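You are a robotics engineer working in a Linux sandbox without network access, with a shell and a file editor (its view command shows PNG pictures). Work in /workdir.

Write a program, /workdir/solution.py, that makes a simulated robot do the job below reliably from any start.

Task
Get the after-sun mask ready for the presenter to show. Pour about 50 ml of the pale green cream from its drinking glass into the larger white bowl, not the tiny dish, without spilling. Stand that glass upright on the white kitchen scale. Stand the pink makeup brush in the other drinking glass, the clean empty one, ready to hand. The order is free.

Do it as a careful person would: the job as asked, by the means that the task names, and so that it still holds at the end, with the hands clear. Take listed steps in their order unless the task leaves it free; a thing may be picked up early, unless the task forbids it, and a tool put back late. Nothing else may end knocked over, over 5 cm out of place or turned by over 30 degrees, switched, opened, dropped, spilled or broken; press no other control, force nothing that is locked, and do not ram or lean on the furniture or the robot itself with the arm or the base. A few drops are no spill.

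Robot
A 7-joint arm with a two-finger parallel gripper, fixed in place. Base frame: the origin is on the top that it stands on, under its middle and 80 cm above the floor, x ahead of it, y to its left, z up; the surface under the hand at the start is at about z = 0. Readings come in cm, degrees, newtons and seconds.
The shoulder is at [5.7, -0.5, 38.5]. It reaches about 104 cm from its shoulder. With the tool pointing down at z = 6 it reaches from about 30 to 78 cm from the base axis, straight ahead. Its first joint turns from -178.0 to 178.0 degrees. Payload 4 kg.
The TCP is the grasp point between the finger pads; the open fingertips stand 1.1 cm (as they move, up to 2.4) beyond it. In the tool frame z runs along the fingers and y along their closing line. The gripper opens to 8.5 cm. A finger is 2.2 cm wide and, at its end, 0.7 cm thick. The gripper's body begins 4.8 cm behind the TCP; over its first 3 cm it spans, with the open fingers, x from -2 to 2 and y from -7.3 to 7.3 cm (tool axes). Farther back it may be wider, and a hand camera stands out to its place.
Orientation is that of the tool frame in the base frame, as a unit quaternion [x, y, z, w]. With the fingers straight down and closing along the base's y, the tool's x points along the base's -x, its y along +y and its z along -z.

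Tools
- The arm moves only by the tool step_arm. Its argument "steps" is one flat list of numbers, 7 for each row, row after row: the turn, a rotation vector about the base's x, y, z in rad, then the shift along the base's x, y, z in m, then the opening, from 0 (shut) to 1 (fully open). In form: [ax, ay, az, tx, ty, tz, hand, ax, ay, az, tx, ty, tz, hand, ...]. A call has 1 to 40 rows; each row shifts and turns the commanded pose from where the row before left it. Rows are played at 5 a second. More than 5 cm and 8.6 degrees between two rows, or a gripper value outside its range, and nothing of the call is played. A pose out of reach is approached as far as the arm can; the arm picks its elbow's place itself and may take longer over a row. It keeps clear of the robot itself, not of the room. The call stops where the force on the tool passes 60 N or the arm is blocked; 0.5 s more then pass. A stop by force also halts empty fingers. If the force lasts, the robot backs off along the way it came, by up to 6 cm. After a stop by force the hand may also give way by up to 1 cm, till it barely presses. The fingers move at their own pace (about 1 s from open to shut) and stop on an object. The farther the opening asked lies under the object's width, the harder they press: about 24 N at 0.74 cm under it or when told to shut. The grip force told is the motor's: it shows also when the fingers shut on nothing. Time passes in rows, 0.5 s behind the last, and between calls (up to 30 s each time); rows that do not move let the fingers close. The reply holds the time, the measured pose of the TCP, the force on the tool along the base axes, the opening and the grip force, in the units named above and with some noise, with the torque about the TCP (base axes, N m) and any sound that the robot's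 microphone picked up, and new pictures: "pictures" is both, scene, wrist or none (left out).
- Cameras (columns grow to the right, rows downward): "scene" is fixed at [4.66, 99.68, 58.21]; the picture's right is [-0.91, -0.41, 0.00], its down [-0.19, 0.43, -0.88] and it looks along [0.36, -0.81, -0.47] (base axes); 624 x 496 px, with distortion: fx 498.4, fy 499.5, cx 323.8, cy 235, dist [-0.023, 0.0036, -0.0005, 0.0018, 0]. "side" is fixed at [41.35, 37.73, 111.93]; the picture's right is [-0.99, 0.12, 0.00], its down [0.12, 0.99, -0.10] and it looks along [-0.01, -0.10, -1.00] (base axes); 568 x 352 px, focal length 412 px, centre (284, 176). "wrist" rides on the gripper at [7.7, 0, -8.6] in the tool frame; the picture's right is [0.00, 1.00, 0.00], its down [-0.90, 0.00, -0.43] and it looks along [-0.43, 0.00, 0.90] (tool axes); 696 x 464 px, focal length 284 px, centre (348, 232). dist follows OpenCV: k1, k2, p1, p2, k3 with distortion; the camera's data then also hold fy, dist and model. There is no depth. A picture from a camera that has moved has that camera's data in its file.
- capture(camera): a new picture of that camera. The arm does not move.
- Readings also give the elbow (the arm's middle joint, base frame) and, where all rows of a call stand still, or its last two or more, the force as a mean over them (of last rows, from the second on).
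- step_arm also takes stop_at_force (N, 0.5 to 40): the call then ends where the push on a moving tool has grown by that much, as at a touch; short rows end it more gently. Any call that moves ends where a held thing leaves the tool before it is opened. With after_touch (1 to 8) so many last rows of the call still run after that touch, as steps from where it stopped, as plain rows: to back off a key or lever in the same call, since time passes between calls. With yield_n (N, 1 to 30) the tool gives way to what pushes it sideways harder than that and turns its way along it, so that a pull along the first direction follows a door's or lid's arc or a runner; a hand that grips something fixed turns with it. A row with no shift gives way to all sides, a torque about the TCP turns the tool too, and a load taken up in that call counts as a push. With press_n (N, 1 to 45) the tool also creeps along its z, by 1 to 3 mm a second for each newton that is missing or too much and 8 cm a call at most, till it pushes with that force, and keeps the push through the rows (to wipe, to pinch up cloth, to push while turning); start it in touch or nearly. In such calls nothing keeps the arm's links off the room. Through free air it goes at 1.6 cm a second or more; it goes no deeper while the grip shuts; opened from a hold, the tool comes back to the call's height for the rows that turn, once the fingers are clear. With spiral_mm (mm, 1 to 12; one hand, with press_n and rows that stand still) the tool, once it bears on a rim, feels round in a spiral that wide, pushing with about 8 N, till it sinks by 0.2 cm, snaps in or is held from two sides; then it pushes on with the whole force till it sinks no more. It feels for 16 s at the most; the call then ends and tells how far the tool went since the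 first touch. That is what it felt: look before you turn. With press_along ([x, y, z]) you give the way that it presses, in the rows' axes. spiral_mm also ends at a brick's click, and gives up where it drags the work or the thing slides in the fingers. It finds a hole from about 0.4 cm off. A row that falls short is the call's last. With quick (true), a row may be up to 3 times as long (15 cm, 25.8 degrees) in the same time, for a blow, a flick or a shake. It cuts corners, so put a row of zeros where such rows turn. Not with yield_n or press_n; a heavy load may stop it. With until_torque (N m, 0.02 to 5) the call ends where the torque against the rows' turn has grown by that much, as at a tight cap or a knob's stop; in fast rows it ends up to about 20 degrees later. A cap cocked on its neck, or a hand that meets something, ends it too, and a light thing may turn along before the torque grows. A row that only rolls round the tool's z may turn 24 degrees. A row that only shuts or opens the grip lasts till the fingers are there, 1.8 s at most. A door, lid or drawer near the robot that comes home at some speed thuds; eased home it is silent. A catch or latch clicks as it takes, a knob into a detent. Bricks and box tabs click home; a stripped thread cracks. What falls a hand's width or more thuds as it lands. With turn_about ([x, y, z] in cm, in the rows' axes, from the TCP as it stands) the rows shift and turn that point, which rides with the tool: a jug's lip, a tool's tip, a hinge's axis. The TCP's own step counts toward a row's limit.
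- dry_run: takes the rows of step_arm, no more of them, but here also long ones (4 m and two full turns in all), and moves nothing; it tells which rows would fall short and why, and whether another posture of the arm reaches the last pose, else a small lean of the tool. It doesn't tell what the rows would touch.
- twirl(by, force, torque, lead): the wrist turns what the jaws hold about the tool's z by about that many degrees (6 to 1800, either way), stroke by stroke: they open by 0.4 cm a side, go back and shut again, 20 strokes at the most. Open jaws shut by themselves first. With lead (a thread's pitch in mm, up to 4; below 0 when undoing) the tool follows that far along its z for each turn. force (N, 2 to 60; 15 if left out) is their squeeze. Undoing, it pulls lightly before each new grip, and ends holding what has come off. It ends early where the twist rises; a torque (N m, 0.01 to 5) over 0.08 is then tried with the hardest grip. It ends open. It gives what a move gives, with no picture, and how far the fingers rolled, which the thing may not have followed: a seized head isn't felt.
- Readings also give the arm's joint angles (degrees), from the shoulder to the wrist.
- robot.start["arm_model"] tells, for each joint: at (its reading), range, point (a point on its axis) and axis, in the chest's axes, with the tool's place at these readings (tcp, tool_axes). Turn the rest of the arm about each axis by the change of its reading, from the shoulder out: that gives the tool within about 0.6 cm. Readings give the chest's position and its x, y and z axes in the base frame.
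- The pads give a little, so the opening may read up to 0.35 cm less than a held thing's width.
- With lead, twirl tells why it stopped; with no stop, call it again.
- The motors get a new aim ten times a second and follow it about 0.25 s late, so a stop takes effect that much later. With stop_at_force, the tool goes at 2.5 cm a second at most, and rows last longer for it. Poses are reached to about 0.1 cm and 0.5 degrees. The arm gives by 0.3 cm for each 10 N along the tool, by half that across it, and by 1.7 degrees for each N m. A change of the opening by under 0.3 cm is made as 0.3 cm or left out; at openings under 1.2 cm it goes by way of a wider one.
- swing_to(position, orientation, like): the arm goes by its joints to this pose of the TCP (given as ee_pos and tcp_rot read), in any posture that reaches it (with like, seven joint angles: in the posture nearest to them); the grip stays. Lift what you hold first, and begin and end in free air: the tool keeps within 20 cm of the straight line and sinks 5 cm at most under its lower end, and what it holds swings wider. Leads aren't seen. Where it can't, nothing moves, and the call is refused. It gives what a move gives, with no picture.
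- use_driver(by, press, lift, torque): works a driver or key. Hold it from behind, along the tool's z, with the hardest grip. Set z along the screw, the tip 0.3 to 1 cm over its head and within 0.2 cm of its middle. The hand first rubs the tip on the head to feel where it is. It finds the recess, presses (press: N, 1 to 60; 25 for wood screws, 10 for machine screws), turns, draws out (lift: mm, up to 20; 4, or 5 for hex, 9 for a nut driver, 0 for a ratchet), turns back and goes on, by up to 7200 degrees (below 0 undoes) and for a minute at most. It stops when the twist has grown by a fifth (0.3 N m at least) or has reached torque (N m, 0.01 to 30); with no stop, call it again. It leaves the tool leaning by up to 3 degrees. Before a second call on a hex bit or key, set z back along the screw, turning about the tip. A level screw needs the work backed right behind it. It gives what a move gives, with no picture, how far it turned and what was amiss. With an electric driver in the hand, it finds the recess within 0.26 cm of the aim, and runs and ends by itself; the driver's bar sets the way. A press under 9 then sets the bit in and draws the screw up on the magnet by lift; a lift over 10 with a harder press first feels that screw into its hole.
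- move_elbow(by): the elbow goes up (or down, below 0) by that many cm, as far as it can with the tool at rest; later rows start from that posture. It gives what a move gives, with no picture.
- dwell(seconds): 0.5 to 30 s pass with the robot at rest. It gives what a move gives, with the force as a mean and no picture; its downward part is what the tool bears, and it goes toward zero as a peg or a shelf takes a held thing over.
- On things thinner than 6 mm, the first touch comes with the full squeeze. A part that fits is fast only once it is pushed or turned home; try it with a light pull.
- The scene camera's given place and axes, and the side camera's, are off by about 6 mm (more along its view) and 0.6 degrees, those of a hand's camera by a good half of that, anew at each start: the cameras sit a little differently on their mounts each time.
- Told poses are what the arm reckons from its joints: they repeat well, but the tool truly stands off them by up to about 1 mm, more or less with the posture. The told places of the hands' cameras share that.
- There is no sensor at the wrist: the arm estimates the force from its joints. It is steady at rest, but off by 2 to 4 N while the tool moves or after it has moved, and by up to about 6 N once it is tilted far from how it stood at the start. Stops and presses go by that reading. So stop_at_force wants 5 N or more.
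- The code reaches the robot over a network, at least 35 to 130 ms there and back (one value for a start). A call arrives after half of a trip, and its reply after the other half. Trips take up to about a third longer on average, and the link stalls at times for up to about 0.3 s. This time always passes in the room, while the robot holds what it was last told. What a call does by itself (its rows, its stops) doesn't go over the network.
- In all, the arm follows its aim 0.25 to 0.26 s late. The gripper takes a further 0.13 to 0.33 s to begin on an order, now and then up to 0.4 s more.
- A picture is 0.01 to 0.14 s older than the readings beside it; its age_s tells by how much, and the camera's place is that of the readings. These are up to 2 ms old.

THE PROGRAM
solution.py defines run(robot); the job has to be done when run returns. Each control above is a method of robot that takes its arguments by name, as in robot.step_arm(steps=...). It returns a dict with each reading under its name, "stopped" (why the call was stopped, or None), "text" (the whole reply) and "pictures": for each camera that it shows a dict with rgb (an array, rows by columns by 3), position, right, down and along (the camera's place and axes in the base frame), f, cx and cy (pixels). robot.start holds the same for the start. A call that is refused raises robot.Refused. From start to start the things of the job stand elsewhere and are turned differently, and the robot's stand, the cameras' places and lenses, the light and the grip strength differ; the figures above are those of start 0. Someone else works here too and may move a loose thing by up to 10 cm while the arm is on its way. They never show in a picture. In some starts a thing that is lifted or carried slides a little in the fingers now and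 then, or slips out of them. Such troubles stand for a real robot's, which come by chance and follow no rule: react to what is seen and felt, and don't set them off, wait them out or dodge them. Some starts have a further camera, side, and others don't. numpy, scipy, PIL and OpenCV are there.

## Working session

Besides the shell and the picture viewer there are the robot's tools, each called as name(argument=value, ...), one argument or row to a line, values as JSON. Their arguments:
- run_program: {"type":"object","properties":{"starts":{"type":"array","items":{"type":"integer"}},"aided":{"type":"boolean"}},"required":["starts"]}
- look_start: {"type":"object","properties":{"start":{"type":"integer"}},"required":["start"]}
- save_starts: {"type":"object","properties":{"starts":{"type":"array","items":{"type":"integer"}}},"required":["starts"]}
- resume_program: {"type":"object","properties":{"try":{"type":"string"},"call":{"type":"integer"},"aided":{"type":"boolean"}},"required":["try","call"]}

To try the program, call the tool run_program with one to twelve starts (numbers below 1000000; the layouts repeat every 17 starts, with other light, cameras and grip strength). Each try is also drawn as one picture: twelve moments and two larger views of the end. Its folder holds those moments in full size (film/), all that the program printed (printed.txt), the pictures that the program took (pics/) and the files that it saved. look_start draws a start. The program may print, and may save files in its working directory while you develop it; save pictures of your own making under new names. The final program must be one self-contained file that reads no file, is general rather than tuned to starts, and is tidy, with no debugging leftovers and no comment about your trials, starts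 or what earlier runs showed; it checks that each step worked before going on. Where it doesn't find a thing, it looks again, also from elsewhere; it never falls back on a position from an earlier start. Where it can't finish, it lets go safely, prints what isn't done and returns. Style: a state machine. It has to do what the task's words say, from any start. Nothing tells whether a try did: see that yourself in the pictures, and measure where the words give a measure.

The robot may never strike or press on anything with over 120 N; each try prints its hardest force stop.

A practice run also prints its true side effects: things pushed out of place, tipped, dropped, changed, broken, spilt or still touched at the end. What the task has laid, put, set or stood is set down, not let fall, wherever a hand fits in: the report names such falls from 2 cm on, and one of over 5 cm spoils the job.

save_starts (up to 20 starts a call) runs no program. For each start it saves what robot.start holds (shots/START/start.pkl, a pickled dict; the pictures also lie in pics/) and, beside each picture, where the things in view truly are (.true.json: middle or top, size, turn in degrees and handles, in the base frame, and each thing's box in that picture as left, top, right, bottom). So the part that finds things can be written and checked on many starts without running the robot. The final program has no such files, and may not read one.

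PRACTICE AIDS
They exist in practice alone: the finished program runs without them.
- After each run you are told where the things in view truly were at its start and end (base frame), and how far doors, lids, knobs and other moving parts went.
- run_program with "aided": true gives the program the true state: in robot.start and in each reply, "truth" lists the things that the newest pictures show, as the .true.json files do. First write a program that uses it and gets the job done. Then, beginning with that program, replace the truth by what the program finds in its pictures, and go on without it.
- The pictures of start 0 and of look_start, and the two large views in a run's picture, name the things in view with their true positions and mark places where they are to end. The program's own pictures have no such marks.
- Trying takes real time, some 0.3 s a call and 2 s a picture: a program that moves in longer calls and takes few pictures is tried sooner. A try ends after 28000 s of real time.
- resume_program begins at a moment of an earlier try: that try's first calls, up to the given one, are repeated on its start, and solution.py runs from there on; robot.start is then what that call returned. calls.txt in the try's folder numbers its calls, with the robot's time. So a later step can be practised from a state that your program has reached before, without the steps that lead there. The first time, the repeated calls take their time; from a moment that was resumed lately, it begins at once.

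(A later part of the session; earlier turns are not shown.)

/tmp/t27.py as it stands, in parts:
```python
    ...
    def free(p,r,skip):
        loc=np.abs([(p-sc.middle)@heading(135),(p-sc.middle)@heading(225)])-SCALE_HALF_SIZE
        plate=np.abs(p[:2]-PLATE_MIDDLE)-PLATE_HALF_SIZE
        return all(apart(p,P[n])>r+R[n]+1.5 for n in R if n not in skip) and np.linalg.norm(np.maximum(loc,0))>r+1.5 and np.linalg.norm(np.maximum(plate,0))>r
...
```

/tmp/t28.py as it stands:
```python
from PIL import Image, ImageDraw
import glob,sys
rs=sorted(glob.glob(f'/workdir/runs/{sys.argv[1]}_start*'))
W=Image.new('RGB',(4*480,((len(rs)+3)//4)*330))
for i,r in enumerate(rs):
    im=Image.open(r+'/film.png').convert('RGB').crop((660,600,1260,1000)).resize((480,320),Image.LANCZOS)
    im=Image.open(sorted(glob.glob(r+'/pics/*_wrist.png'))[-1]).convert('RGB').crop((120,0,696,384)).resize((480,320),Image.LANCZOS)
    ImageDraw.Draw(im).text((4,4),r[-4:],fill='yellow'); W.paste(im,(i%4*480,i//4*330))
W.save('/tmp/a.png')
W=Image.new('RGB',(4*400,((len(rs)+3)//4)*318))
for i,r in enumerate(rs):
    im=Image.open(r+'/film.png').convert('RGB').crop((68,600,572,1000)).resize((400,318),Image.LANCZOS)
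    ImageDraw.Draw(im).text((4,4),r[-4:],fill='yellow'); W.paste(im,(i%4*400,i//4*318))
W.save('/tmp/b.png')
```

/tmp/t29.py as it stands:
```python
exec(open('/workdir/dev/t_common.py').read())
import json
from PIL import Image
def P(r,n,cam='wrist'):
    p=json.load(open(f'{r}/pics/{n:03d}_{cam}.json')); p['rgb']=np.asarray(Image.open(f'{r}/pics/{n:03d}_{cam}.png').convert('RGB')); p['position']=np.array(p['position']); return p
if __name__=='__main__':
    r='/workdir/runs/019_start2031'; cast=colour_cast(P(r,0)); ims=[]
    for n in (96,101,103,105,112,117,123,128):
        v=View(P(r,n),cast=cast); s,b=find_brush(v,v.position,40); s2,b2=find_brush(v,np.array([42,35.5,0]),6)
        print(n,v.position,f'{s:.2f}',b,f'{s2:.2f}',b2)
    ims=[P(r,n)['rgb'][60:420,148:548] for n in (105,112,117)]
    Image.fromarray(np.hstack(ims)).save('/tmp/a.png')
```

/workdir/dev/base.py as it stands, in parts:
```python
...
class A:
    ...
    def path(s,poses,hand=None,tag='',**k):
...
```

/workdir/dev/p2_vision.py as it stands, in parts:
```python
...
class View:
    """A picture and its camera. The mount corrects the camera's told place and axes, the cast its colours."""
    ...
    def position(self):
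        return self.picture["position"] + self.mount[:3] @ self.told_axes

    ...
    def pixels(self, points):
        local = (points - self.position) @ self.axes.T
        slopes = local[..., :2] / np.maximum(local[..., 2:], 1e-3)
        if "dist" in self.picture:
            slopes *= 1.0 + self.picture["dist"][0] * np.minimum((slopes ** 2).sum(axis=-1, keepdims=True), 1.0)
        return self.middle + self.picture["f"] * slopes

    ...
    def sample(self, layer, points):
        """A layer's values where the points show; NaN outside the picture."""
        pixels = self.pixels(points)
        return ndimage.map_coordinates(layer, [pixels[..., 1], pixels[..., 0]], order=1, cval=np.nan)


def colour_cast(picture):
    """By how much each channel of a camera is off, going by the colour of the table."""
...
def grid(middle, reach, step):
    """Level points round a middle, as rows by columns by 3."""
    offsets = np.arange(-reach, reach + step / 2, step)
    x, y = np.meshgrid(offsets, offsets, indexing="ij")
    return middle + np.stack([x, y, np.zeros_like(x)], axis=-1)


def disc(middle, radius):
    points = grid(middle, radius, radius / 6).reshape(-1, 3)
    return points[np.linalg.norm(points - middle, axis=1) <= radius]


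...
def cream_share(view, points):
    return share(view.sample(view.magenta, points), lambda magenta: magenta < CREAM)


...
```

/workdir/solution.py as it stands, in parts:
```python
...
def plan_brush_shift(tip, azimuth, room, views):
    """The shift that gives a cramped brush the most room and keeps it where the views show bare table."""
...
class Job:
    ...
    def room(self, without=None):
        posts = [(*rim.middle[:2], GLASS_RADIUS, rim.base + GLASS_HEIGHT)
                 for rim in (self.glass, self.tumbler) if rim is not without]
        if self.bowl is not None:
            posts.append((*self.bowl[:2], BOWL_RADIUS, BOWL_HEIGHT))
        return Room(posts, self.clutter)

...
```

run_program(
  starts=[2031,3000,3001,3002,3003,3004,3005,3006,3007,3008,3009,3010],
)

```text
start 2031: the program ran to its end; ended at 247 s after 102 calls; force stops 0; side effects: none; picture: runs/022_start2031/film.png
truly, at the start (base frame, cm): glass of mask cream middle [48.8, 26.2, 4.6], turned -135.0 degrees; mixing bowl middle [31.0, 30.3, 3.4], turned -69.0 degrees; kitchen scale pan top [60.3, 55.7, 1.8], turned -135.0 degrees; makeup brush middle [48.9, 41.7, 1.6], turned -69.0 degrees; tumbler middle [61.9, 28.0, 4.6], turned -70.0 degrees
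truly, at the end (base frame, cm): glass of mask cream middle [60.6, 56.1, 6.4], turned -131.0 degrees; mixing bowl middle [31.0, 30.3, 3.4], turned -69.0 degrees; kitchen scale pan top [60.3, 55.7, 1.8], turned -135.0 degrees; makeup brush middle [63.8, 29.0, 9.1], turned 29.0 degrees; tumbler middle [61.9, 28.0, 4.6], turned -70.0 degrees; kitchen scale tare button middle [49.1, 59.1, 1.9], slid to -0.0 (shut 0.0, open 0.2); kitchen scale middle [59.0, 56.9, 0.9], turned -135.0 degrees; after sun lotion pump bottle pump middle [77.8, 59.4, 19.8], slid to -0.0 (shut 0.0, open 1.3); after sun lotion pump bottle middle [77.1, 58.7, 8.9], turned -135.0 degrees; pink rugby ball middle [75.1, 20.2, 5.2], turned -132.0 degrees
truly, parts that move: kitchen scale tare button slides from 0 (shut) to 2 (open) mm: -0 at the start, -0 to -0 on the way, -0 at the end; after sun lotion pump bottle pump slides from 0 (shut) to 13 (open) mm: -0 at the start, -0 to -0 on the way, -0 at the end; touchpad slides from 0 (shut) to 1 (open) mm: -0 at the start, -0 to -0 on the way, -0 at the end; ctrl key slides from 0 (shut) to 1 (open) mm: -0 at the start, -0 to -0 on the way, -0 at the end; fn key slides from 0 (shut) to 1 (open) mm: -0 at the start, -0 to -0 on the way, -0 at the end; space key slides from 0 (shut) to 1 (open) mm: -0 at the start, -0 to -0 on the way, -0 at the end; alt key slides from 0 (shut) to 1 (open) mm: -0 at the start, -0 to -0 on the way, -0 at the end; menu key slides from 0 (shut) to 1 (open) mm: -0 at the start, -0 to -0 on the way, -0 at the end
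The scale read [356, 308] g, so 48 ml are poured.

start 3000: the program ran to its end; ended at 250 s after 102 calls; force stops 0; side effects: none; picture: runs/022_start3000/film.png
truly, at the start (base frame, cm): glass of mask cream middle [48.8, 26.2, 4.6], turned -135.0 degrees; mixing bowl middle [31.0, 30.3, 3.4], turned -69.0 degrees; kitchen scale pan top [60.3, 55.7, 1.8], turned -135.0 degrees; makeup brush middle [48.9, 41.7, 1.6], turned -69.0 degrees; tumbler middle [61.9, 28.0, 4.6], turned -70.0 degrees
truly, at the end (base frame, cm): glass of mask cream middle [60.2, 56.1, 6.4], turned -130.0 degrees; mixing bowl middle [31.0, 30.3, 3.4], turned -69.0 degrees; kitchen scale pan top [60.3, 55.7, 1.8], turned -135.0 degrees; makeup brush middle [63.3, 29.2, 8.7], turned 47.0 degrees; tumbler middle [61.9, 28.0, 4.6], turned -70.0 degrees; kitchen scale tare button middle [49.1, 59.1, 1.9], slid to -0.0 (shut 0.0, open 0.2); kitchen scale middle [59.0, 56.9, 0.9], turned -135.0 degrees; after sun lotion pump bottle pump middle [77.8, 59.4, 19.8], slid to -0.0 (shut 0.0, open 1.3); after sun lotion pump bottle middle [77.1, 58.7, 8.9], turned -135.0 degrees; pink rugby ball middle [75.1, 20.2, 5.2], turned -132.0 degrees
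truly, parts that move: kitchen scale tare button slides from 0 (shut) to 2 (open) mm: -0 at the start, -0 to -0 on the way, -0 at the end; after sun lotion pump bottle pump slides from 0 (shut) to 13 (open) mm: -0 at the start, -0 to -0 on the way, -0 at the end; touchpad slides from 0 (shut) to 1 (open) mm: -0 at the start, -0 to -0 on the way, -0 at the end; ctrl key slides from 0 (shut) to 1 (open) mm: -0 at the start, -0 to -0 on the way, -0 at the end; fn key slides from 0 (shut) to 1 (open) mm: -0 at the start, -0 to -0 on the way, -0 at the end; space key slides from 0 (shut) to 1 (open) mm: -0 at the start, -0 to -0 on the way, -0 at the end; alt key slides from 0 (shut) to 1 (open) mm: -0 at the start, -0 to -0 on the way, -0 at the end; menu key slides from 0 (shut) to 1 (open) mm: -0 at the start, -0 to -0 on the way, -0 at the end
The scale read [361, 318] g, so 43 ml are poured.

start 3001: the program ran to its end; ended at 282 s after 116 calls; force stops 0; side effects: none; picture: runs/022_start3001/film.png
truly, at the start (base frame, cm): glass of mask cream middle [50.8, 31.2, 4.6], turned -55.0 degrees; mixing bowl middle [31.6, 17.8, 3.4], turned 123.0 degrees; kitchen scale pan top [60.3, 55.7, 1.8], turned -135.0 degrees; makeup brush middle [39.7, 43.4, 1.6], turned -7.0 degrees; tumbler middle [68.2, 32.4, 4.6], turned -122.0 degrees; pink rugby ball middle [75.1, 20.2, 5.2], turned -132.0 degrees; red badminton racket middle [64.6, 0.0, 1.0], turned -131.0 degrees; blue badminton racket middle [49.2, -9.0, 1.5], turned 65.0 degrees
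truly, at the end (base frame, cm): glass of mask cream middle [60.4, 55.7, 6.4], turned 25.0 degrees; mixing bowl middle [31.6, 17.8, 3.4], turned 123.0 degrees; kitchen scale pan top [60.3, 55.7, 1.8], turned -135.0 degrees; makeup brush middle [69.8, 33.8, 9.1], turned 50.0 degrees; tumbler middle [68.2, 32.4, 4.6], turned -122.0 degrees; kitchen scale tare button middle [49.1, 59.1, 1.9], slid to -0.0 (shut 0.0, open 0.2); kitchen scale middle [59.0, 56.9, 0.9], turned -135.0 degrees; after sun lotion pump bottle pump middle [77.8, 59.4, 19.8], slid to -0.0 (shut 0.0, open 1.3); after sun lotion pump bottle middle [77.1, 58.7, 8.9], turned -135.0 degrees; pink rugby ball middle [75.1, 20.2, 5.2], turned -132.0 degrees
truly, parts that move: kitchen scale tare button slides from 0 (shut) to 2 (open) mm: -0 at the start, -0 to -0 on the way, -0 at the end; after sun lotion pump bottle pump slides from 0 (shut) to 13 (open) mm: -0 at the start, -0 to -0 on the way, -0 at the end; touchpad slides from 0 (shut) to 1 (open) mm: -0 at the start, -0 to -0 on the way, -0 at the end; ctrl key slides from 0 (shut) to 1 (open) mm: -0 at the start, -0 to -0 on the way, -0 at the end; alt key slides from 0 (shut) to 1 (open) mm: -0 at the start, -0 to -0 on the way, -0 at the end; space key slides from 0 (shut) to 1 (open) mm: -0 at the start, -0 to -0 on the way, -0 at the end; shift key slides from 0 (shut) to 1 (open) mm: -0 at the start, -0 to -0 on the way, -0 at the end; fn key slides from 0 (shut) to 1 (open) mm: -0 at the start, -0 to -0 on the way, -0 at the end
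TAKE_BRUSH: the brush isn't where it was
The scale read [357, 308] g, so 49 ml are poured.

start 3002: the program ran to its end; ended at 253 s after 102 calls; force stops 0; side effects: none; picture: runs/022_start3002/film.png
truly, at the start (base frame, cm): glass of mask cream middle [37.3, 12.5, 4.6], turned -133.0 degrees; mixing bowl middle [30.8, 28.9, 3.4], turned -74.0 degrees; kitchen scale pan top [56.8, 52.1, 1.8], turned -135.0 degrees; makeup brush middle [49.3, 42.9, 1.6], turned 133.0 degrees; tumbler middle [60.2, 27.5, 4.6], turned -120.0 degrees; pink rugby ball middle [71.5, 16.7, 5.2], turned -132.0 degrees; after sun lotion pump bottle pump middle [74.2, 55.9, 19.8], slid to -0.0 (shut 0.0, open 1.3)
truly, at the end (base frame, cm): glass of mask cream middle [56.9, 52.7, 6.4], turned -159.0 degrees; mixing bowl middle [30.8, 28.9, 3.4], turned -74.0 degrees; kitchen scale pan top [56.8, 52.1, 1.8], turned -135.0 degrees; makeup brush middle [61.5, 28.7, 8.7], turned 49.0 degrees; tumbler middle [60.2, 27.5, 4.6], turned -120.0 degrees; kitchen scale tare button middle [45.5, 55.6, 1.9], slid to -0.0 (shut 0.0, open 0.2); kitchen scale middle [55.5, 53.4, 0.9], turned -135.0 degrees; after sun lotion pump bottle pump middle [74.2, 55.9, 19.8], slid to -0.0 (shut 0.0, open 1.3); after sun lotion pump bottle middle [73.5, 55.2, 8.9], turned -135.0 degrees; pink rugby ball middle [71.5, 16.7, 5.2], turned -132.0 degrees
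truly, parts that move: after sun lotion pump bottle pump slides from 0 (shut) to 13 (open) mm: -0 at the start, -0 to -0 on the way, -0 at the end; kitchen scale tare button slides from 0 (shut) to 2 (open) mm: -0 at the start, -0 to -0 on the way, -0 at the end; body mask box lid turns from 0 (shut) to 170 (open) degrees: -0 at the start, -0 to -0 on the way, -0 at the end; touchpad slides from 0 (shut) to 1 (open) mm: -0 at the start, -0 to -0 on the way, -0 at the end; ctrl key slides from 0 (shut) to 1 (open) mm: -0 at the start, -0 to -0 on the way, -0 at the end; fn key slides from 0 (shut) to 1 (open) mm: -0 at the start, -0 to -0 on the way, -0 at the end; alt key slides from 0 (shut) to 1 (open) mm: -0 at the start, -0 to -0 on the way, -0 at the end; space key slides from 0 (shut) to 1 (open) mm: -0 at the start, -0 to -0 on the way, -0 at the end
The scale read [348, 298] g, so 50 ml are poured.

start 3003: the program ran to its end; ended at 259 s after 102 calls; force stops 0; side effects: none; picture: runs/022_start3003/film.png
truly, at the start (base frame, cm): glass of mask cream middle [31.0, 38.6, 4.6], turned 97.0 degrees; mixing bowl middle [25.7, 17.6, 3.4], turned 158.0 degrees; kitchen scale pan top [53.2, 55.7, 1.8], turned -135.0 degrees; makeup brush middle [40.3, 48.2, 1.6], turned -61.0 degrees; tumbler middle [55.9, 27.9, 4.6], turned 152.0 degrees
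truly, at the end (base frame, cm): glass of mask cream middle [53.4, 56.0, 6.4], turned 45.0 degrees; mixing bowl middle [25.7, 17.6, 3.4], turned 158.0 degrees; kitchen scale pan top [53.2, 55.7, 1.8], turned -135.0 degrees; makeup brush middle [57.0, 29.3, 8.6], turned 50.0 degrees; tumbler middle [55.9, 27.9, 4.6], turned 152.0 degrees; kitchen scale tare button middle [42.0, 59.1, 1.9], slid to -0.0 (shut 0.0, open 0.2); kitchen scale middle [52.0, 56.9, 0.9], turned -135.0 degrees; after sun lotion pump bottle pump middle [70.7, 59.4, 19.8], slid to -0.0 (shut 0.0, open 1.3); after sun lotion pump bottle middle [70.0, 58.7, 8.9], turned -135.0 degrees; pink rugby ball middle [68.0, 20.2, 5.2], turned -132.0 degrees
truly, parts that move: after sun lotion pump bottle pump slides from 0 (shut) to 13 (open) mm: -0 at the start, -0 to -0 on the way, -0 at the end; kitchen scale tare button slides from 0 (shut) to 2 (open) mm: -0 at the start, -0 to -0 on the way, -0 at the end; touchpad slides from 0 (shut) to 1 (open) mm: -0 at the start, -0 to -0 on the way, -0 at the end; alt key slides from 0 (shut) to 1 (open) mm: -0 at the start, -0 to -0 on the way, -0 at the end; space key slides from 0 (shut) to 1 (open) mm: -0 at the start, -0 to -0 on the way, -0 at the end; fn key slides from 0 (shut) to 1 (open) mm: -0 at the start, -0 to -0 on the way, -0 at the end; menu key slides from 0 (shut) to 1 (open) mm: -0 at the start, -0 to -0 on the way, -0 at the end
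The scale read [358, 306] g, so 52 ml are poured.

start 3004: the program ran to its end; ended at 261 s after 102 calls; force stops 0; side effects: none; picture: runs/022_start3004/film.png
truly, at the start (base frame, cm): glass of mask cream middle [35.6, 15.1, 4.6], turned 131.0 degrees; mixing bowl middle [23.7, 27.5, 3.4], turned -139.0 degrees; kitchen scale pan top [53.2, 48.6, 1.8], turned -135.0 degrees; makeup brush middle [49.5, 33.1, 1.6], turned -39.0 degrees; tumbler middle [68.1, 32.5, 4.6], turned -88.0 degrees; red badminton racket middle [57.6, -7.1, 1.0], turned -131.0 degrees; pink rugby ball middle [68.0, 13.1, 5.2], turned -132.0 degrees; blue badminton racket middle [42.1, -16.0, 1.5], turned 65.0 degrees
truly, at the end (base frame, cm): glass of mask cream middle [53.2, 48.8, 6.4], turned 117.0 degrees; mixing bowl middle [23.7, 27.5, 3.4], turned -139.0 degrees; kitchen scale pan top [53.2, 48.6, 1.8], turned -135.0 degrees; makeup brush middle [69.3, 33.7, 8.7], turned 49.0 degrees; tumbler middle [68.1, 32.5, 4.6], turned -87.0 degrees; after sun lotion pump bottle pump middle [70.7, 52.3, 19.8], slid to -0.0 (shut 0.0, open 1.3); kitchen scale tare button middle [42.0, 52.0, 1.9], slid to -0.0 (shut 0.0, open 0.2); kitchen scale middle [52.0, 49.9, 0.9], turned -135.0 degrees; after sun lotion pump bottle middle [70.0, 51.6, 8.9], turned -135.0 degrees; pink rugby ball middle [68.0, 13.1, 5.2], turned -132.0 degrees
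truly, parts that move: after sun lotion pump bottle pump slides from 0 (shut) to 13 (open) mm: -0 at the start, -0 to -0 on the way, -0 at the end; kitchen scale tare button slides from 0 (shut) to 2 (open) mm: -0 at the start, -0 to -0 on the way, -0 at the end; touchpad slides from 0 (shut) to 1 (open) mm: -0 at the start, -0 to -0 on the way, -0 at the end; ctrl key slides from 0 (shut) to 1 (open) mm: -0 at the start, -0 to -0 on the way, -0 at the end; fn key slides from 0 (shut) to 1 (open) mm: -0 at the start, -0 to -0 on the way, -0 at the end; alt key slides from 0 (shut) to 1 (open) mm: -0 at the start, -0 to -0 on the way, -0 at the end; shift key slides from 0 (shut) to 1 (open) mm: -0 at the start, -0 to -0 on the way, -0 at the end; letter z key slides from 0 (shut) to 1 (open) mm: -0 at the start, -0 to -0 on the way, -0 at the end
The scale read [347, 297] g, so 50 ml are poured.

start 3005: the program ran to its end; ended at 344 s after 146 calls; force stops 0; side effects: none; picture: runs/022_start3005/film.png
truly, at the start (base frame, cm): glass of mask cream middle [39.2, 13.8, 4.6], turned -138.0 degrees; mixing bowl middle [30.0, 25.8, 3.4], turned -47.0 degrees; kitchen scale pan top [56.8, 52.1, 1.8], turned -135.0 degrees; makeup brush middle [44.5, 39.5, 1.6], turned 136.0 degrees; tumbler middle [75.2, 40.2, 4.6], turned 42.0 degrees; kitchen scale tare button middle [45.5, 55.6, 1.9], slid to -0.0 (shut 0.0, open 0.2); kitchen scale middle [55.5, 53.4, 0.9], turned -135.0 degrees; after sun lotion pump bottle pump middle [74.2, 55.9, 19.8], slid to -0.0 (shut 0.0, open 1.3)
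truly, at the end (base frame, cm): glass of mask cream middle [56.8, 52.8, 6.4], turned -155.0 degrees; mixing bowl middle [21.2, 23.9, 3.4], turned -46.0 degrees; kitchen scale pan top [56.8, 52.1, 1.8], turned -135.0 degrees; makeup brush middle [76.1, 41.7, 8.7], turned 49.0 degrees; tumbler middle [75.2, 40.2, 4.6], turned 42.0 degrees; kitchen scale tare button middle [45.5, 55.6, 1.9], slid to -0.0 (shut 0.0, open 0.2); kitchen scale middle [55.5, 53.4, 0.9], turned -135.0 degrees; after sun lotion pump bottle pump middle [74.2, 55.9, 19.8], slid to -0.0 (shut 0.0, open 1.3); after sun lotion pump bottle middle [73.5, 55.2, 8.9], turned -135.0 degrees; pink rugby ball middle [71.5, 16.7, 5.2], turned -132.0 degrees
truly, parts that move: kitchen scale tare button slides from 0 (shut) to 2 (open) mm: -0 at the start, -0 to -0 on the way, -0 at the end; after sun lotion pump bottle pump slides from 0 (shut) to 13 (open) mm: -0 at the start, -0 to -0 on the way, -0 at the end; body mask box lid turns from 0 (shut) to 170 (open) degrees: -0 at the start, -0 to -0 on the way, -0 at the end; touchpad slides from 0 (shut) to 1 (open) mm: -0 at the start, -0 to -0 on the way, -0 at the end; ctrl key slides from 0 (shut) to 1 (open) mm: -0 at the start, -0 to -0 on the way, -0 at the end; fn key slides from 0 (shut) to 1 (open) mm: -0 at the start, -0 to -0 on the way, -0 at the end; alt key slides from 0 (shut) to 1 (open) mm: -0 at the start, -0 to -0 on the way, -0 at the end; shift key slides from 0 (shut) to 1 (open) mm: -0 at the start, -0 to -0 on the way, -0 at the end
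The glass slid in the fingers and is taken anew.
POUR: the bowl isn't where it was
TAKE_BRUSH: stopped in row 6: the held thing left the tool; the commanded pose is now the measured one
The scale read [355, 308] g, so 47 ml are poured.

start 3006: the program ran to its end; ended at 268 s after 113 calls; force stops 0; side effects: none; picture: runs/022_start3006/film.png
truly, at the start (base frame, cm): glass of mask cream middle [30.0, 17.1, 4.6], turned -139.0 degrees; mixing bowl middle [33.9, 33.9, 3.4], turned -135.0 degrees; kitchen scale pan top [56.8, 52.1, 1.8], turned -135.0 degrees; makeup brush middle [52.8, 33.0, 1.6], turned 126.0 degrees; tumbler middle [67.5, 39.2, 4.6], turned -86.0 degrees; kitchen scale tare button middle [45.5, 55.6, 1.9], slid to -0.0 (shut 0.0, open 0.2); kitchen scale middle [55.5, 53.4, 0.9], turned -135.0 degrees
truly, at the end (base frame, cm): glass of mask cream middle [56.7, 52.0, 6.4], turned 179.0 degrees; mixing bowl middle [33.9, 33.9, 3.4], turned -135.0 degrees; kitchen scale pan top [56.8, 52.1, 1.8], turned -135.0 degrees; makeup brush middle [68.6, 40.6, 8.7], turned 52.0 degrees; tumbler middle [67.5, 39.2, 4.6], turned -86.0 degrees; kitchen scale tare button middle [45.5, 55.6, 1.9], slid to -0.0 (shut 0.0, open 0.2); kitchen scale middle [55.5, 53.4, 0.9], turned -135.0 degrees; after sun lotion pump bottle pump middle [74.2, 55.9, 19.8], slid to -0.0 (shut 0.0, open 1.3); after sun lotion pump bottle middle [73.5, 55.2, 8.9], turned -135.0 degrees; pink rugby ball middle [71.5, 16.7, 5.2], turned -132.0 degrees
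truly, parts that move: kitchen scale tare button slides from 0 (shut) to 2 (open) mm: -0 at the start, -0 to -0 on the way, -0 at the end; after sun lotion pump bottle pump slides from 0 (shut) to 13 (open) mm: -0 at the start, -0 to -0 on the way, -0 at the end; touchpad slides from 0 (shut) to 1 (open) mm: -0 at the start, -0 to -0 on the way, -0 at the end; ctrl key slides from 0 (shut) to 1 (open) mm: -0 at the start, -0 to -0 on the way, -0 at the end; fn key slides from 0 (shut) to 1 (open) mm: -0 at the start, -0 to -0 on the way, -0 at the end; alt key slides from 0 (shut) to 1 (open) mm: -0 at the start, -0 to -0 on the way, -0 at the end; shift key slides from 0 (shut) to 1 (open) mm: -0 at the start, -0 to -0 on the way, -0 at the end
STAND_BRUSH: the clean glass doesn't show under the brush
The scale read [355, 309] g, so 46 ml are poured.

start 3007: the program ran to its end; ended at 282 s after 115 calls; force stops 0; side effects: none; picture: runs/022_start3007/film.png
truly, at the start (base frame, cm): glass of mask cream middle [40.5, 18.6, 4.6], turned 103.0 degrees; mixing bowl middle [37.2, 39.3, 3.4], turned 33.0 degrees; kitchen scale pan top [60.3, 55.7, 1.8], turned -135.0 degrees; makeup brush middle [58.5, 33.7, 1.6], turned 132.0 degrees; tumbler middle [75.8, 42.3, 4.6], turned 117.0 degrees
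truly, at the end (base frame, cm): glass of mask cream middle [60.3, 55.6, 6.4], turned 86.0 degrees; mixing bowl middle [37.2, 39.3, 3.4], turned 33.0 degrees; kitchen scale pan top [60.3, 55.7, 1.8], turned -135.0 degrees; makeup brush middle [76.9, 43.6, 8.7], turned 53.0 degrees; tumbler middle [75.8, 42.3, 4.6], turned 117.0 degrees; kitchen scale tare button middle [49.1, 59.1, 1.9], slid to -0.0 (shut 0.0, open 0.2); kitchen scale middle [59.0, 56.9, 0.9], turned -135.0 degrees; after sun lotion pump bottle pump middle [77.8, 59.4, 19.8], slid to -0.0 (shut 0.0, open 1.3); after sun lotion pump bottle middle [77.1, 58.7, 8.9], turned -135.0 degrees; pink rugby ball middle [75.1, 20.2, 5.2], turned -132.0 degrees
truly, parts that move: kitchen scale tare button slides from 0 (shut) to 2 (open) mm: -0 at the start, -0 to -0 on the way, -0 at the end; after sun lotion pump bottle pump slides from 0 (shut) to 13 (open) mm: -0 at the start, -0 to -0 on the way, -0 at the end; touchpad slides from 0 (shut) to 1 (open) mm: -0 at the start, -0 to -0 on the way, -0 at the end; alt key slides from 0 (shut) to 1 (open) mm: -0 at the start, -0 to -0 on the way, -0 at the end; fn key slides from 0 (shut) to 1 (open) mm: -0 at the start, -0 to -0 on the way, -0 at the end; ctrl key slides from 0 (shut) to 1 (open) mm: -0 at the start, -0 to -0 on the way, -0 at the end; space key slides from 0 (shut) to 1 (open) mm: -0 at the start, -0 to -0 on the way, -0 at the end; shift key slides from 0 (shut) to 1 (open) mm: -0 at the start, -0 to -0 on the way, -0 at the end
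TAKE_BRUSH: the brush isn't where it was
The scale read [363, 315] g, so 48 ml are poured.

start 3008: the program ran to its end; ended at 281 s after 104 calls; force stops 0; side effects: none; picture: runs/022_start3008/film.png
truly, at the start (base frame, cm): glass of mask cream middle [31.7, 12.2, 4.6], turned -143.0 degrees; mixing bowl middle [39.7, 40.8, 3.4], turned -146.0 degrees; kitchen scale pan top [56.8, 52.1, 1.8], turned -135.0 degrees; makeup brush middle [55.8, 26.0, 1.6], turned 161.0 degrees; tumbler middle [63.1, 36.9, 4.6], turned -132.0 degrees
truly, at the end (base frame, cm): glass of mask cream middle [57.1, 52.2, 6.4], turned 98.0 degrees; mixing bowl middle [39.7, 40.8, 3.4], turned -146.0 degrees; kitchen scale pan top [56.8, 52.1, 1.8], turned -135.0 degrees; makeup brush middle [64.3, 38.2, 8.7], turned 53.0 degrees; tumbler middle [63.1, 36.9, 4.6], turned -132.0 degrees; kitchen scale tare button middle [45.5, 55.6, 1.9], slid to -0.0 (shut 0.0, open 0.2); kitchen scale middle [55.5, 53.4, 0.9], turned -135.0 degrees; after sun lotion pump bottle pump middle [74.2, 55.9, 19.8], slid to -0.0 (shut 0.0, open 1.3); after sun lotion pump bottle middle [73.5, 55.2, 8.9], turned -135.0 degrees; pink rugby ball middle [71.5, 16.7, 5.2], turned -132.0 degrees
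truly, parts that move: kitchen scale tare button slides from 0 (shut) to 2 (open) mm: -0 at the start, -0 to -0 on the way, -0 at the end; after sun lotion pump bottle pump slides from 0 (shut) to 13 (open) mm: -0 at the start, -0 to -0 on the way, -0 at the end; body mask box lid turns from 0 (shut) to 170 (open) degrees: -0 at the start, -0 to -0 on the way, -0 at the end; touchpad slides from 0 (shut) to 1 (open) mm: -0 at the start, -0 to -0 on the way, -0 at the end; space key slides from 0 (shut) to 1 (open) mm: -0 at the start, -0 to -0 on the way, -0 at the end; menu key slides from 0 (shut) to 1 (open) mm: -0 at the start, -0 to -0 on the way, -0 at the end; ctrl key slides from 0 (shut) to 1 (open) mm: -0 at the start, -0 to -0 on the way, -0 at the end; fn key slides from 0 (shut) to 1 (open) mm: -0 at the start, -0 to -0 on the way, -0 at the end
The scale read [344, 299] g, so 45 ml are poured.

start 3009: the program ran to its end; ended at 252 s after 102 calls; force stops 0; side effects: none; picture: runs/022_start3009/film.png
truly, at the start (base frame, cm): glass of mask cream middle [40.0, 35.4, 4.6], turned 102.0 degrees; mixing bowl middle [20.4, 25.4, 3.4], turned -145.0 degrees; kitchen scale pan top [56.8, 52.1, 1.8], turned -135.0 degrees; makeup brush middle [49.4, 41.4, 1.6], turned -45.0 degrees; tumbler middle [76.7, 39.5, 4.6], turned 104.0 degrees; pink rugby ball middle [71.5, 16.7, 5.2], turned -132.0 degrees; red badminton racket middle [61.1, -3.5, 1.0], turned -131.0 degrees
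truly, at the end (base frame, cm): glass of mask cream middle [56.8, 52.0, 6.4], turned 59.0 degrees; mixing bowl middle [20.4, 25.4, 3.4], turned -145.0 degrees; kitchen scale pan top [56.8, 52.1, 1.8], turned -135.0 degrees; makeup brush middle [78.0, 40.6, 8.7], turned 40.0 degrees; tumbler middle [76.7, 39.5, 4.6], turned 104.0 degrees; kitchen scale tare button middle [45.5, 55.6, 1.9], slid to -0.0 (shut 0.0, open 0.2); kitchen scale middle [55.5, 53.4, 0.9], turned -135.0 degrees; after sun lotion pump bottle pump middle [74.2, 55.9, 19.8], slid to -0.0 (shut 0.0, open 1.3); after sun lotion pump bottle middle [73.5, 55.2, 8.9], turned -135.0 degrees; pink rugby ball middle [71.5, 16.7, 5.2], turned -132.0 degrees
truly, parts that move: kitchen scale tare button slides from 0 (shut) to 2 (open) mm: -0 at the start, -0 to -0 on the way, -0 at the end; after sun lotion pump bottle pump slides from 0 (shut) to 13 (open) mm: -0 at the start, -0 to -0 on the way, -0 at the end; touchpad slides from 0 (shut) to 1 (open) mm: -0 at the start, -0 to -0 on the way, -0 at the end; laptop lid turns from 0 (shut) to 135 (open) degrees: 101.5 at the start, 101.5 to 101.5 on the way, 101.5 at the end; ctrl key slides from 0 (shut) to 1 (open) mm: -0 at the start, -0 to -0 on the way, -0 at the end; fn key slides from 0 (shut) to 1 (open) mm: -0 at the start, -0 to -0 on the way, -0 at the end; shift key slides from 0 (shut) to 1 (open) mm: -0 at the start, -0 to -0 on the way, -0 at the end; alt key slides from 0 (shut) to 1 (open) mm: -0 at the start, -0 to -0 on the way, -0 at the end
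The scale read [359, 308] g, so 51 ml are poured.

start 3010: the program ran to its end; ended at 232 s after 96 calls; force stops 0; side effects: none; picture: runs/022_start3010/film.png
truly, at the start (base frame, cm): glass of mask cream middle [32.6, 11.8, 4.6], turned -31.0 degrees; mixing bowl middle [20.4, 24.5, 3.4], turned -46.0 degrees; kitchen scale pan top [53.2, 48.6, 1.8], turned -135.0 degrees; makeup brush middle [40.9, 38.0, 1.6], turned 141.0 degrees; tumbler middle [51.5, 27.4, 4.6], turned 61.0 degrees; pink rugby ball middle [68.0, 13.1, 5.2], turned -132.0 degrees; red badminton racket middle [57.6, -7.1, 1.0], turned -131.0 degrees; blue badminton racket middle [42.1, -16.0, 1.5], turned 65.0 degrees
truly, at the end (base frame, cm): glass of mask cream middle [53.4, 48.8, 6.4], turned -73.0 degrees; mixing bowl middle [20.4, 24.5, 3.4], turned -46.0 degrees; kitchen scale pan top [53.2, 48.6, 1.8], turned -135.0 degrees; makeup brush middle [52.5, 28.8, 8.6], turned 63.0 degrees; tumbler middle [51.5, 27.4, 4.6], turned 61.0 degrees; after sun lotion pump bottle pump middle [70.7, 52.3, 19.8], slid to -0.0 (shut 0.0, open 1.3); kitchen scale tare button middle [42.0, 52.0, 1.9], slid to -0.0 (shut 0.0, open 0.2); kitchen scale middle [52.0, 49.9, 0.9], turned -135.0 degrees; after sun lotion pump bottle middle [70.0, 51.6, 8.9], turned -135.0 degrees; pink rugby ball middle [68.0, 13.1, 5.2], turned -132.0 degrees
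truly, parts that move: after sun lotion pump bottle pump slides from 0 (shut) to 13 (open) mm: -0 at the start, -0 to -0 on the way, -0 at the end; kitchen scale tare button slides from 0 (shut) to 2 (open) mm: -0 at the start, -0 to -0 on the way, -0 at the end; touchpad slides from 0 (shut) to 1 (open) mm: -0 at the start, -0 to -0 on the way, -0 at the end; fn key slides from 0 (shut) to 1 (open) mm: -0 at the start, -0 to -0 on the way, -0 at the end; alt key slides from 0 (shut) to 1 (open) mm: -0 at the start, -0 to -0 on the way, -0 at the end; ctrl key slides from 0 (shut) to 1 (open) mm: -0 at the start, -0 to -0 on the way, -0 at the end; shift key slides from 0 (shut) to 1 (open) mm: -0 at the start, -0 to -0 on the way, -0 at the end
The scale read [349, 301] g, so 48 ml are poured.
```

```bash
cd /workdir && md5sum solution.py dev/final_v2.py && python3 /tmp/t28.py 022 && ls runs/022_start3005/pics | grep png | tr '\n' ' '
```

```text
9f9578e5e3ce2f87cf323831b85db29a  solution.py
9f9578e5e3ce2f87cf323831b85db29a  dev/final_v2.py
000_scene.png 000_side.png 000_wrist.png 003_wrist.png 006_wrist.png 009_wrist.png 010_scene.png 015_wrist.png 018_wrist.png 020_wrist.png 023_wrist.png 027_wrist.png 029_wrist.png 038_wrist.png 043_wrist.png 046_wrist.png 048_wrist.png 050_wrist.png 054_wrist.png 057_wrist.png 059_scene.png 060_wrist.png 069_wrist.png 075_wrist.png 078_wrist.png 080_wrist.png 082_wrist.png 086_wrist.png 090_wrist.png 096_wrist.png 098_wrist.png 102_wrist.png 104_wrist.png 108_wrist.png 113_wrist.png 115_scene.png 116_wrist.png 124_wrist.png 127_wrist.png 132_wrist.png 134_wrist.png 136_wrist.png 140_wrist.png 147_wrist.png 152_wrist.png 154_wrist.png 156_wrist.png 160_wrist.png 165_wrist.png 168_wrist.png 174_wrist.png 176_wrist.png 
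```

View /tmp/a.png

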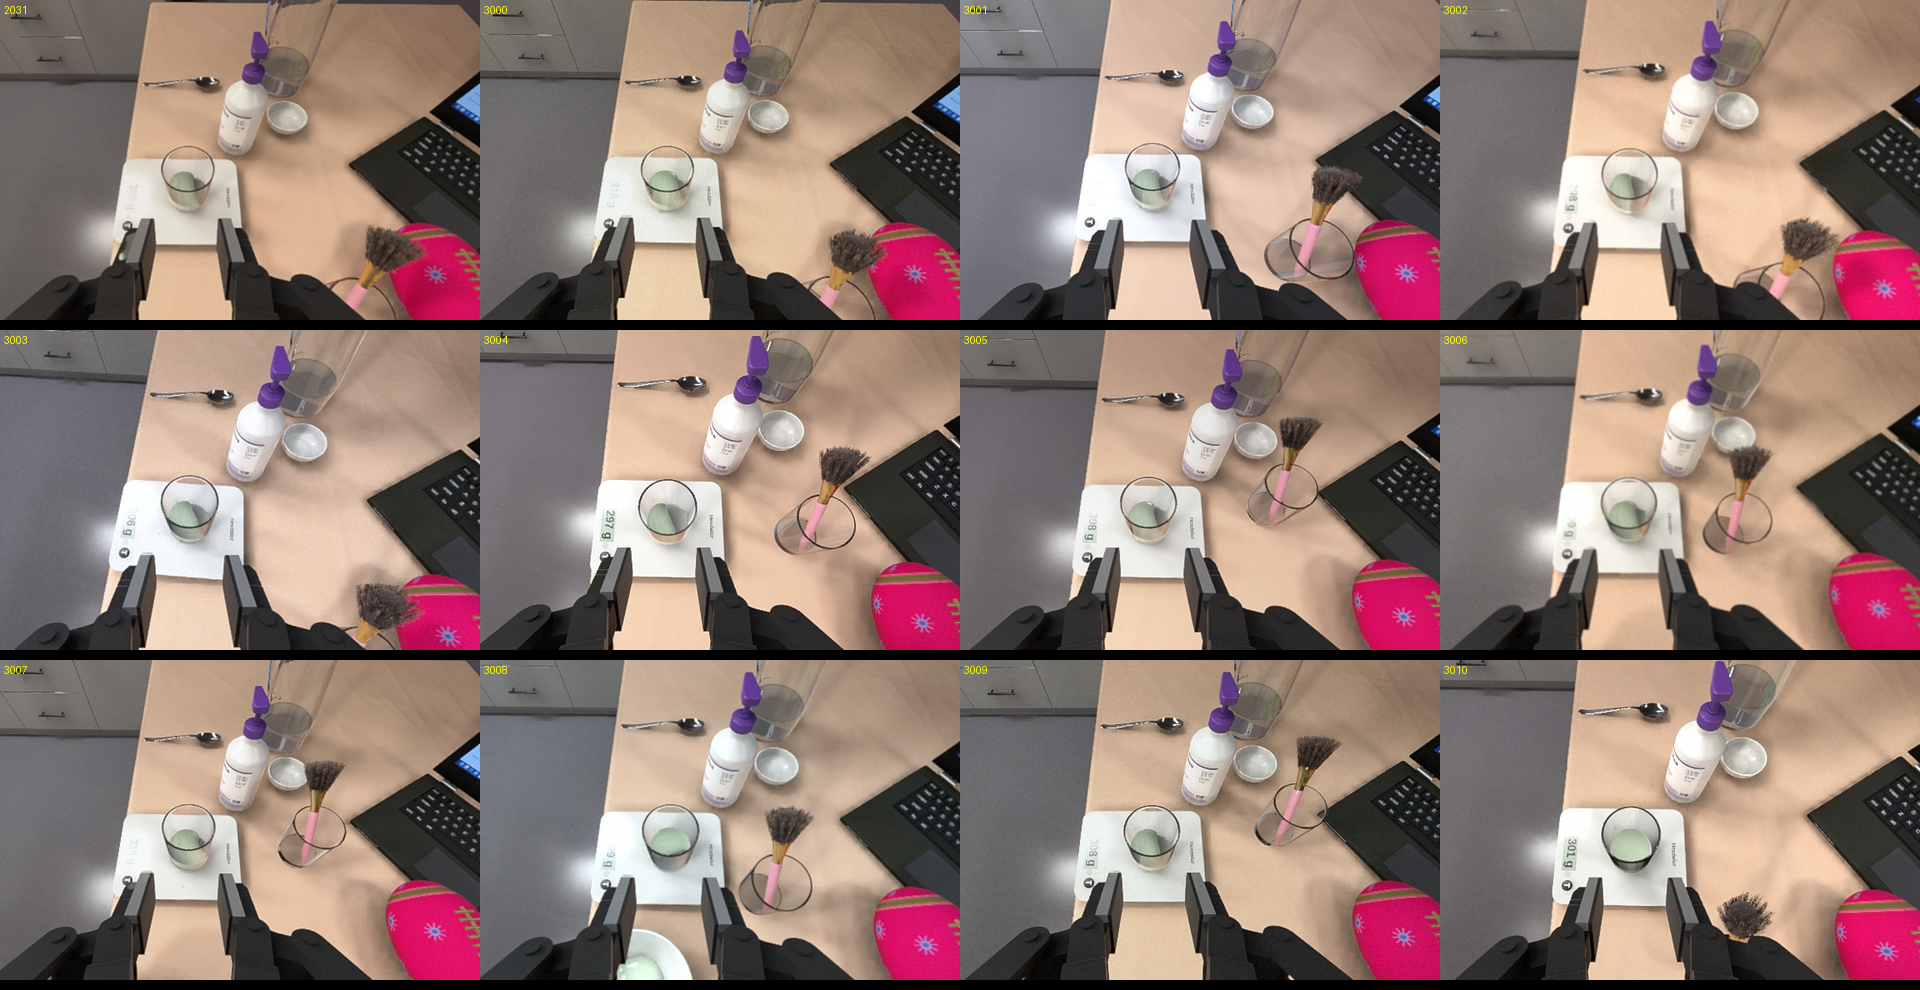

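```bash
cd /workdir && cat > /tmp/t37.py <<'E'
exec(open('/tmp/t29.py').read().split("if __name__")[0])
from PIL import ImageDraw
rs=sorted(glob.glob(f'/workdir/runs/{sys.argv[1]}_start*')); bowls=eval(sys.argv[2])
W=Image.new('RGB',(6*260,((len(rs)+5)//6)*260))
for i,(r,b) in enumerate(zip(rs,bowls)):
    ns=sorted(int(os.path.basename(f)[:3]) for f in glob.glob(r+'/pics/*_wrist.png'))
    last=max(int(os.path.basename(f)[:3]) for f in glob.glob(r+'/pics/*_scene.png')); cast=colour_cast(P(r,0)); best=None
    for n in ns:
        if n<=last: continue
        v=View(P(r,n),cast=cast)
        if v.position[2]<25: continue
        s=np.nan_to_num(v.sample(v.light,disc(np.array([*b,3.0]),11))); s=(s>4.5).mean()+cream_share(v,disc(np.array([*b,1.5]),3))*.2
        if best is None or s>best[0]: best=s,v
    v=best[1]; px=v.pixels(grid(np.array([*b,2.0]),15,30/259)[::-1,::-1]).astype(np.float32)
    im=Image.fromarray(cv2.remap(v.picture['rgb'],px[...,0],px[...,1],cv2.INTER_LINEAR)); ImageDraw.Draw(im).text((4,4),r[-4:],fill='blue'); W.paste(im,(i%6*260,i//6*260))
W.save('/tmp/a.png')
E
python3 /tmp/t37.py 022 "[(31,30.3),(31,30.3),(31.6,17.8),(30.8,28.9),(25.7,17.6),(23.7,27.5),(21.2,23.9),(33.9,33.9),(37.2,39.3),(39.7,40.8),(20.4,25.4),(20.4,24.5)]"; python3 - <<'E'
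from PIL import Image, ImageDraw
W=Image.new('RGB',(1560,520+260)); W.paste(Image.open('/tmp/a.png'),(0,0))
for i,(r,n) in enumerate((('3005',136),('3005',140),('3005',147),('3005',160))):
    im=Image.open(f'/workdir/runs/022_start{r}/pics/{n:03d}_wrist.png').convert('RGB').resize((390,260),Image.LANCZOS); ImageDraw.Draw(im).text((4,4),f'{r} {n}',fill='blue'); W.paste(im,(i*390,520))
W.save('/tmp/a.png')
E
```

```text
(no output)
```

View /tmp/a.png

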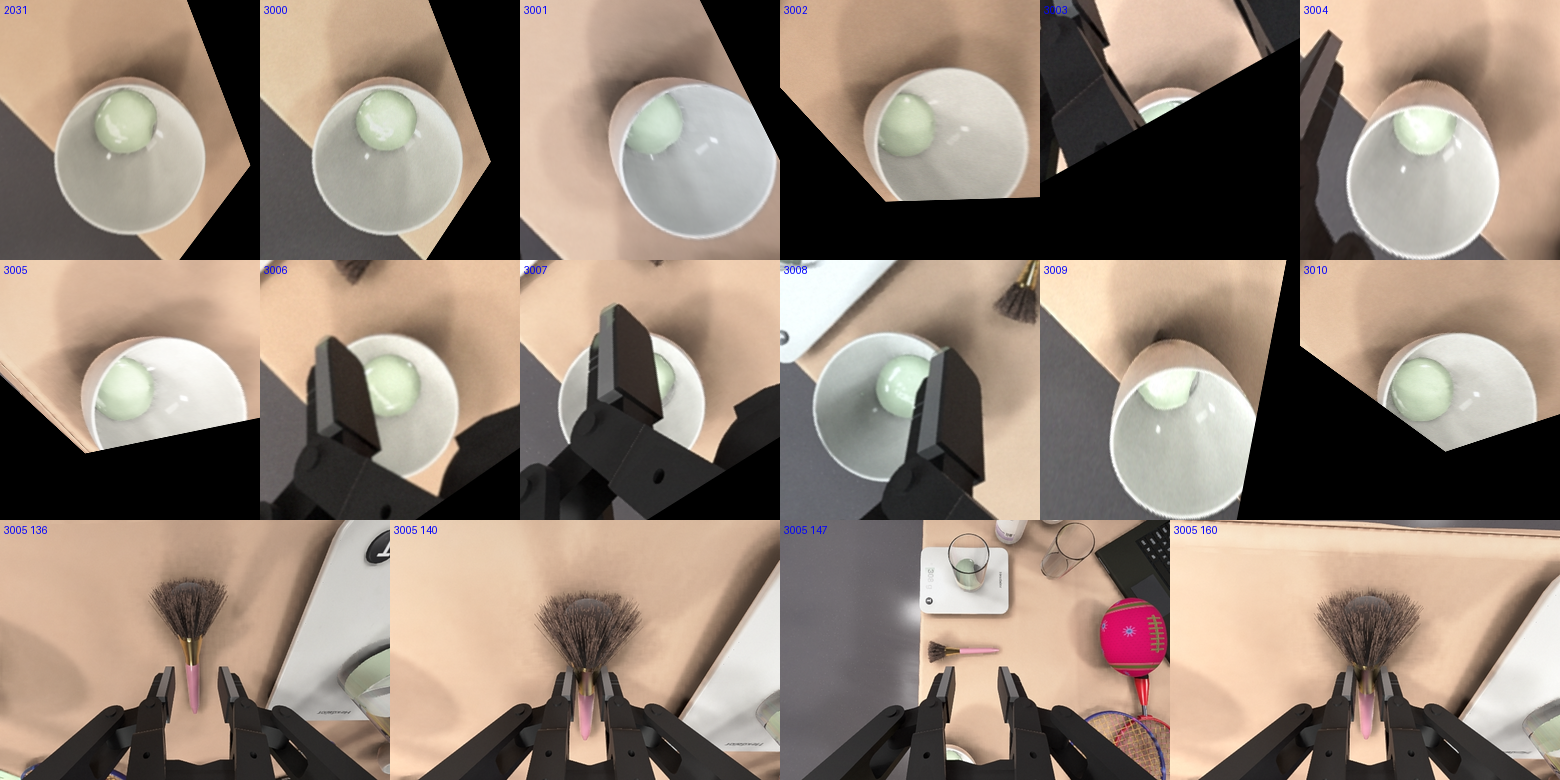

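```bash
cd /workdir; for s in 8 7; do sed -n 24,33p runs/021_start$s/calls.txt | tr '\n' ';'; echo; done; cp dev/final_v2.py solution.py; cat >> solution.py <<'E'


def run(robot):
    robot.start['pictures'] = {c: robot.capture(camera=c)['pictures'][c] for c in ('wrist', 'scene')}
    job = Job(robot); free = job.free_brush
    def logged():
        print('FREE_BRUSH', job.brush, plan_brush_shift(*job.brush, job.room(), job.overviews)); return free()
    job.free_brush = logged
    job.run()
E
```

```text
24 82.1 s step_arm;25 85.0 s step_arm;26 86.4 s step_arm;27 88.6 s step_arm;28 90.4 s step_arm;29 99.8 s swing_to;30 99.9 s capture;31 102.1 s step_arm;32 110.1 s swing_to;33 111.2 s step_arm;
24 76.9 s step_arm;25 79.7 s step_arm;26 81.2 s step_arm;27 83.4 s step_arm;28 85.3 s step_arm;29 89.8 s swing_to;30 89.9 s capture;31 95.9 s swing_to;32 95.9 s capture;33 97.4 s step_arm;
```

resume_program(
  try="021_start8",
  call=30,
)

```text
start 8: the program ran to its end; ended at 405 s after 120 calls; force stops 0; side effects: none; picture: runs/023_start8/film.png
truly, at the start (base frame, cm): glass of mask cream middle [48.8, 26.2, 4.6], turned -135.0 degrees; mixing bowl middle [31.0, 30.3, 3.4], turned -69.0 degrees; kitchen scale pan top [60.3, 55.7, 1.8], turned -135.0 degrees; makeup brush middle [48.9, 41.7, 1.6], turned -69.0 degrees; tumbler middle [61.9, 28.0, 4.6], turned -70.0 degrees; blue badminton racket middle [49.2, -9.0, 1.5], turned 65.0 degrees; red badminton racket middle [64.6, 0.0, 1.0], turned -131.0 degrees; yellow flying disc middle [68.8, -26.8, 8.1], turned -121.0 degrees; pink rugby ball middle [75.1, 20.2, 5.2], turned -132.0 degrees; face mask sachet middle [36.9, -15.4, 0.2]; face mask sachet middle [39.3, -22.1, 1.4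]; body mask box middle [44.5, -33.9, 10.2], turned -136.0 degrees
truly, at the end (base frame, cm): glass of mask cream middle [60.4, 55.5, 6.4], turned -161.0 degrees; mixing bowl middle [31.0, 30.3, 3.4], turned -69.0 degrees; kitchen scale pan top [60.3, 55.7, 1.8], turned -135.0 degrees; makeup brush middle [63.2, 29.2, 8.7], turned 50.0 degrees; tumbler middle [61.9, 28.0, 4.6], turned -70.0 degrees; kitchen scale tare button middle [49.1, 59.1, 1.9], slid to -0.0 (shut 0.0, open 0.2); kitchen scale middle [59.0, 56.9, 0.9], turned -135.0 degrees; after sun lotion pump bottle pump middle [77.8, 59.4, 19.8], slid to -0.0 (shut 0.0, open 1.3); after sun lotion pump bottle middle [77.1, 58.7, 8.9], turned -135.0 degrees; pink rugby ball middle [75.1, 20.2, 5.2], turned -132.0 degrees
truly, parts that move: kitchen scale tare button slides from 0 (shut) to 2 (open) mm: -0 at the start, -0 to -0 on the way, -0 at the end; after sun lotion pump bottle pump slides from 0 (shut) to 13 (open) mm: -0 at the start, -0 to -0 on the way, -0 at the end; touchpad slides from 0 (shut) to 1 (open) mm: -0 at the start, -0 to -0 on the way, -0 at the end; fn key slides from 0 (shut) to 1 (open) mm: -0 at the start, -0 to -0 on the way, -0 at the end; space key slides from 0 (shut) to 1 (open) mm: -0 at the start, -0 to -0 on the way, -0 at the end; alt key slides from 0 (shut) to 1 (open) mm: -0 at the start, -0 to -0 on the way, -0 at the end; menu key slides from 0 (shut) to 1 (open) mm: -0 at the start, -0 to -0 on the way, -0 at the end; home key slides from 0 (shut) to 1 (open) mm: -0 at the start, -0 to -0 on the way, -0 at the end
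FREE_BRUSH (array([52.00783523, 38.29907254,  1.55      ]), 189.0) [1.1646857  4.34666622 0.        ]
The scale read [358, 307] g, so 51 ml are poured.
```

resume_program(
  try="021_start7",
  call=30,
)

```text
start 7: the program ran to its end; ended at 384 s after 131 calls; force stops 0; side effects: none; picture: runs/024_start7/film.png
truly, at the start (base frame, cm): glass of mask cream middle [26.4, 11.7, 4.6], turned -108.0 degrees; mixing bowl middle [39.0, 25.6, 3.4], turned -71.0 degrees; kitchen scale pan top [56.8, 52.1, 1.8], turned -135.0 degrees; makeup brush middle [50.5, 38.5, 1.6], turned 150.0 degrees; tumbler middle [65.5, 31.5, 4.6], turned 178.0 degrees
truly, at the end (base frame, cm): glass of mask cream middle [56.8, 52.2, 6.4], turned -140.0 degrees; mixing bowl middle [39.0, 25.6, 3.4], turned -71.0 degrees; kitchen scale pan top [56.8, 52.1, 1.8], turned -135.0 degrees; makeup brush middle [67.1, 30.9, 8.6], turned -30.0 degrees; tumbler middle [65.5, 31.5, 4.6], turned 178.0 degrees; kitchen scale tare button middle [45.5, 55.6, 1.9], slid to -0.0 (shut 0.0, open 0.2); kitchen scale middle [55.5, 53.4, 0.9], turned -135.0 degrees; after sun lotion pump bottle pump middle [74.2, 55.9, 19.8], slid to -0.0 (shut 0.0, open 1.3); after sun lotion pump bottle middle [73.5, 55.2, 8.9], turned -135.0 degrees; pink rugby ball middle [71.5, 16.7, 5.2], turned -132.0 degrees
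truly, parts that move: kitchen scale tare button slides from 0 (shut) to 2 (open) mm: -0 at the start, -0 to -0 on the way, -0 at the end; after sun lotion pump bottle pump slides from 0 (shut) to 13 (open) mm: -0 at the start, -0 to -0 on the way, -0 at the end; touchpad slides from 0 (shut) to 1 (open) mm: -0 at the start, -0 to -0 on the way, -0 at the end; body mask box lid turns from 0 (shut) to 170 (open) degrees: -0 at the start, -0 to -0 on the way, -0 at the end; alt key slides from 0 (shut) to 1 (open) mm: -0 at the start, -0 to -0 on the way, -0 at the end; fn key slides from 0 (shut) to 1 (open) mm: -0 at the start, -0 to -0 on the way, -0 at the end; ctrl key slides from 0 (shut) to 1 (open) mm: -0 at the start, -0 to -0 on the way, -0 at the end; space key slides from 0 (shut) to 1 (open) mm: -0 at the start, -0 to -0 on the way, -0 at the end
FREE_BRUSH (array([38.44840231, 31.53837174,  1.55      ]), 73.0) [-4.5000000e+00  5.5109106e-16  0.0000000e+00]
STAND_BRUSH: the clean glass doesn't show under the brush
The scale read [343, 294] g, so 49 ml are poured.
```

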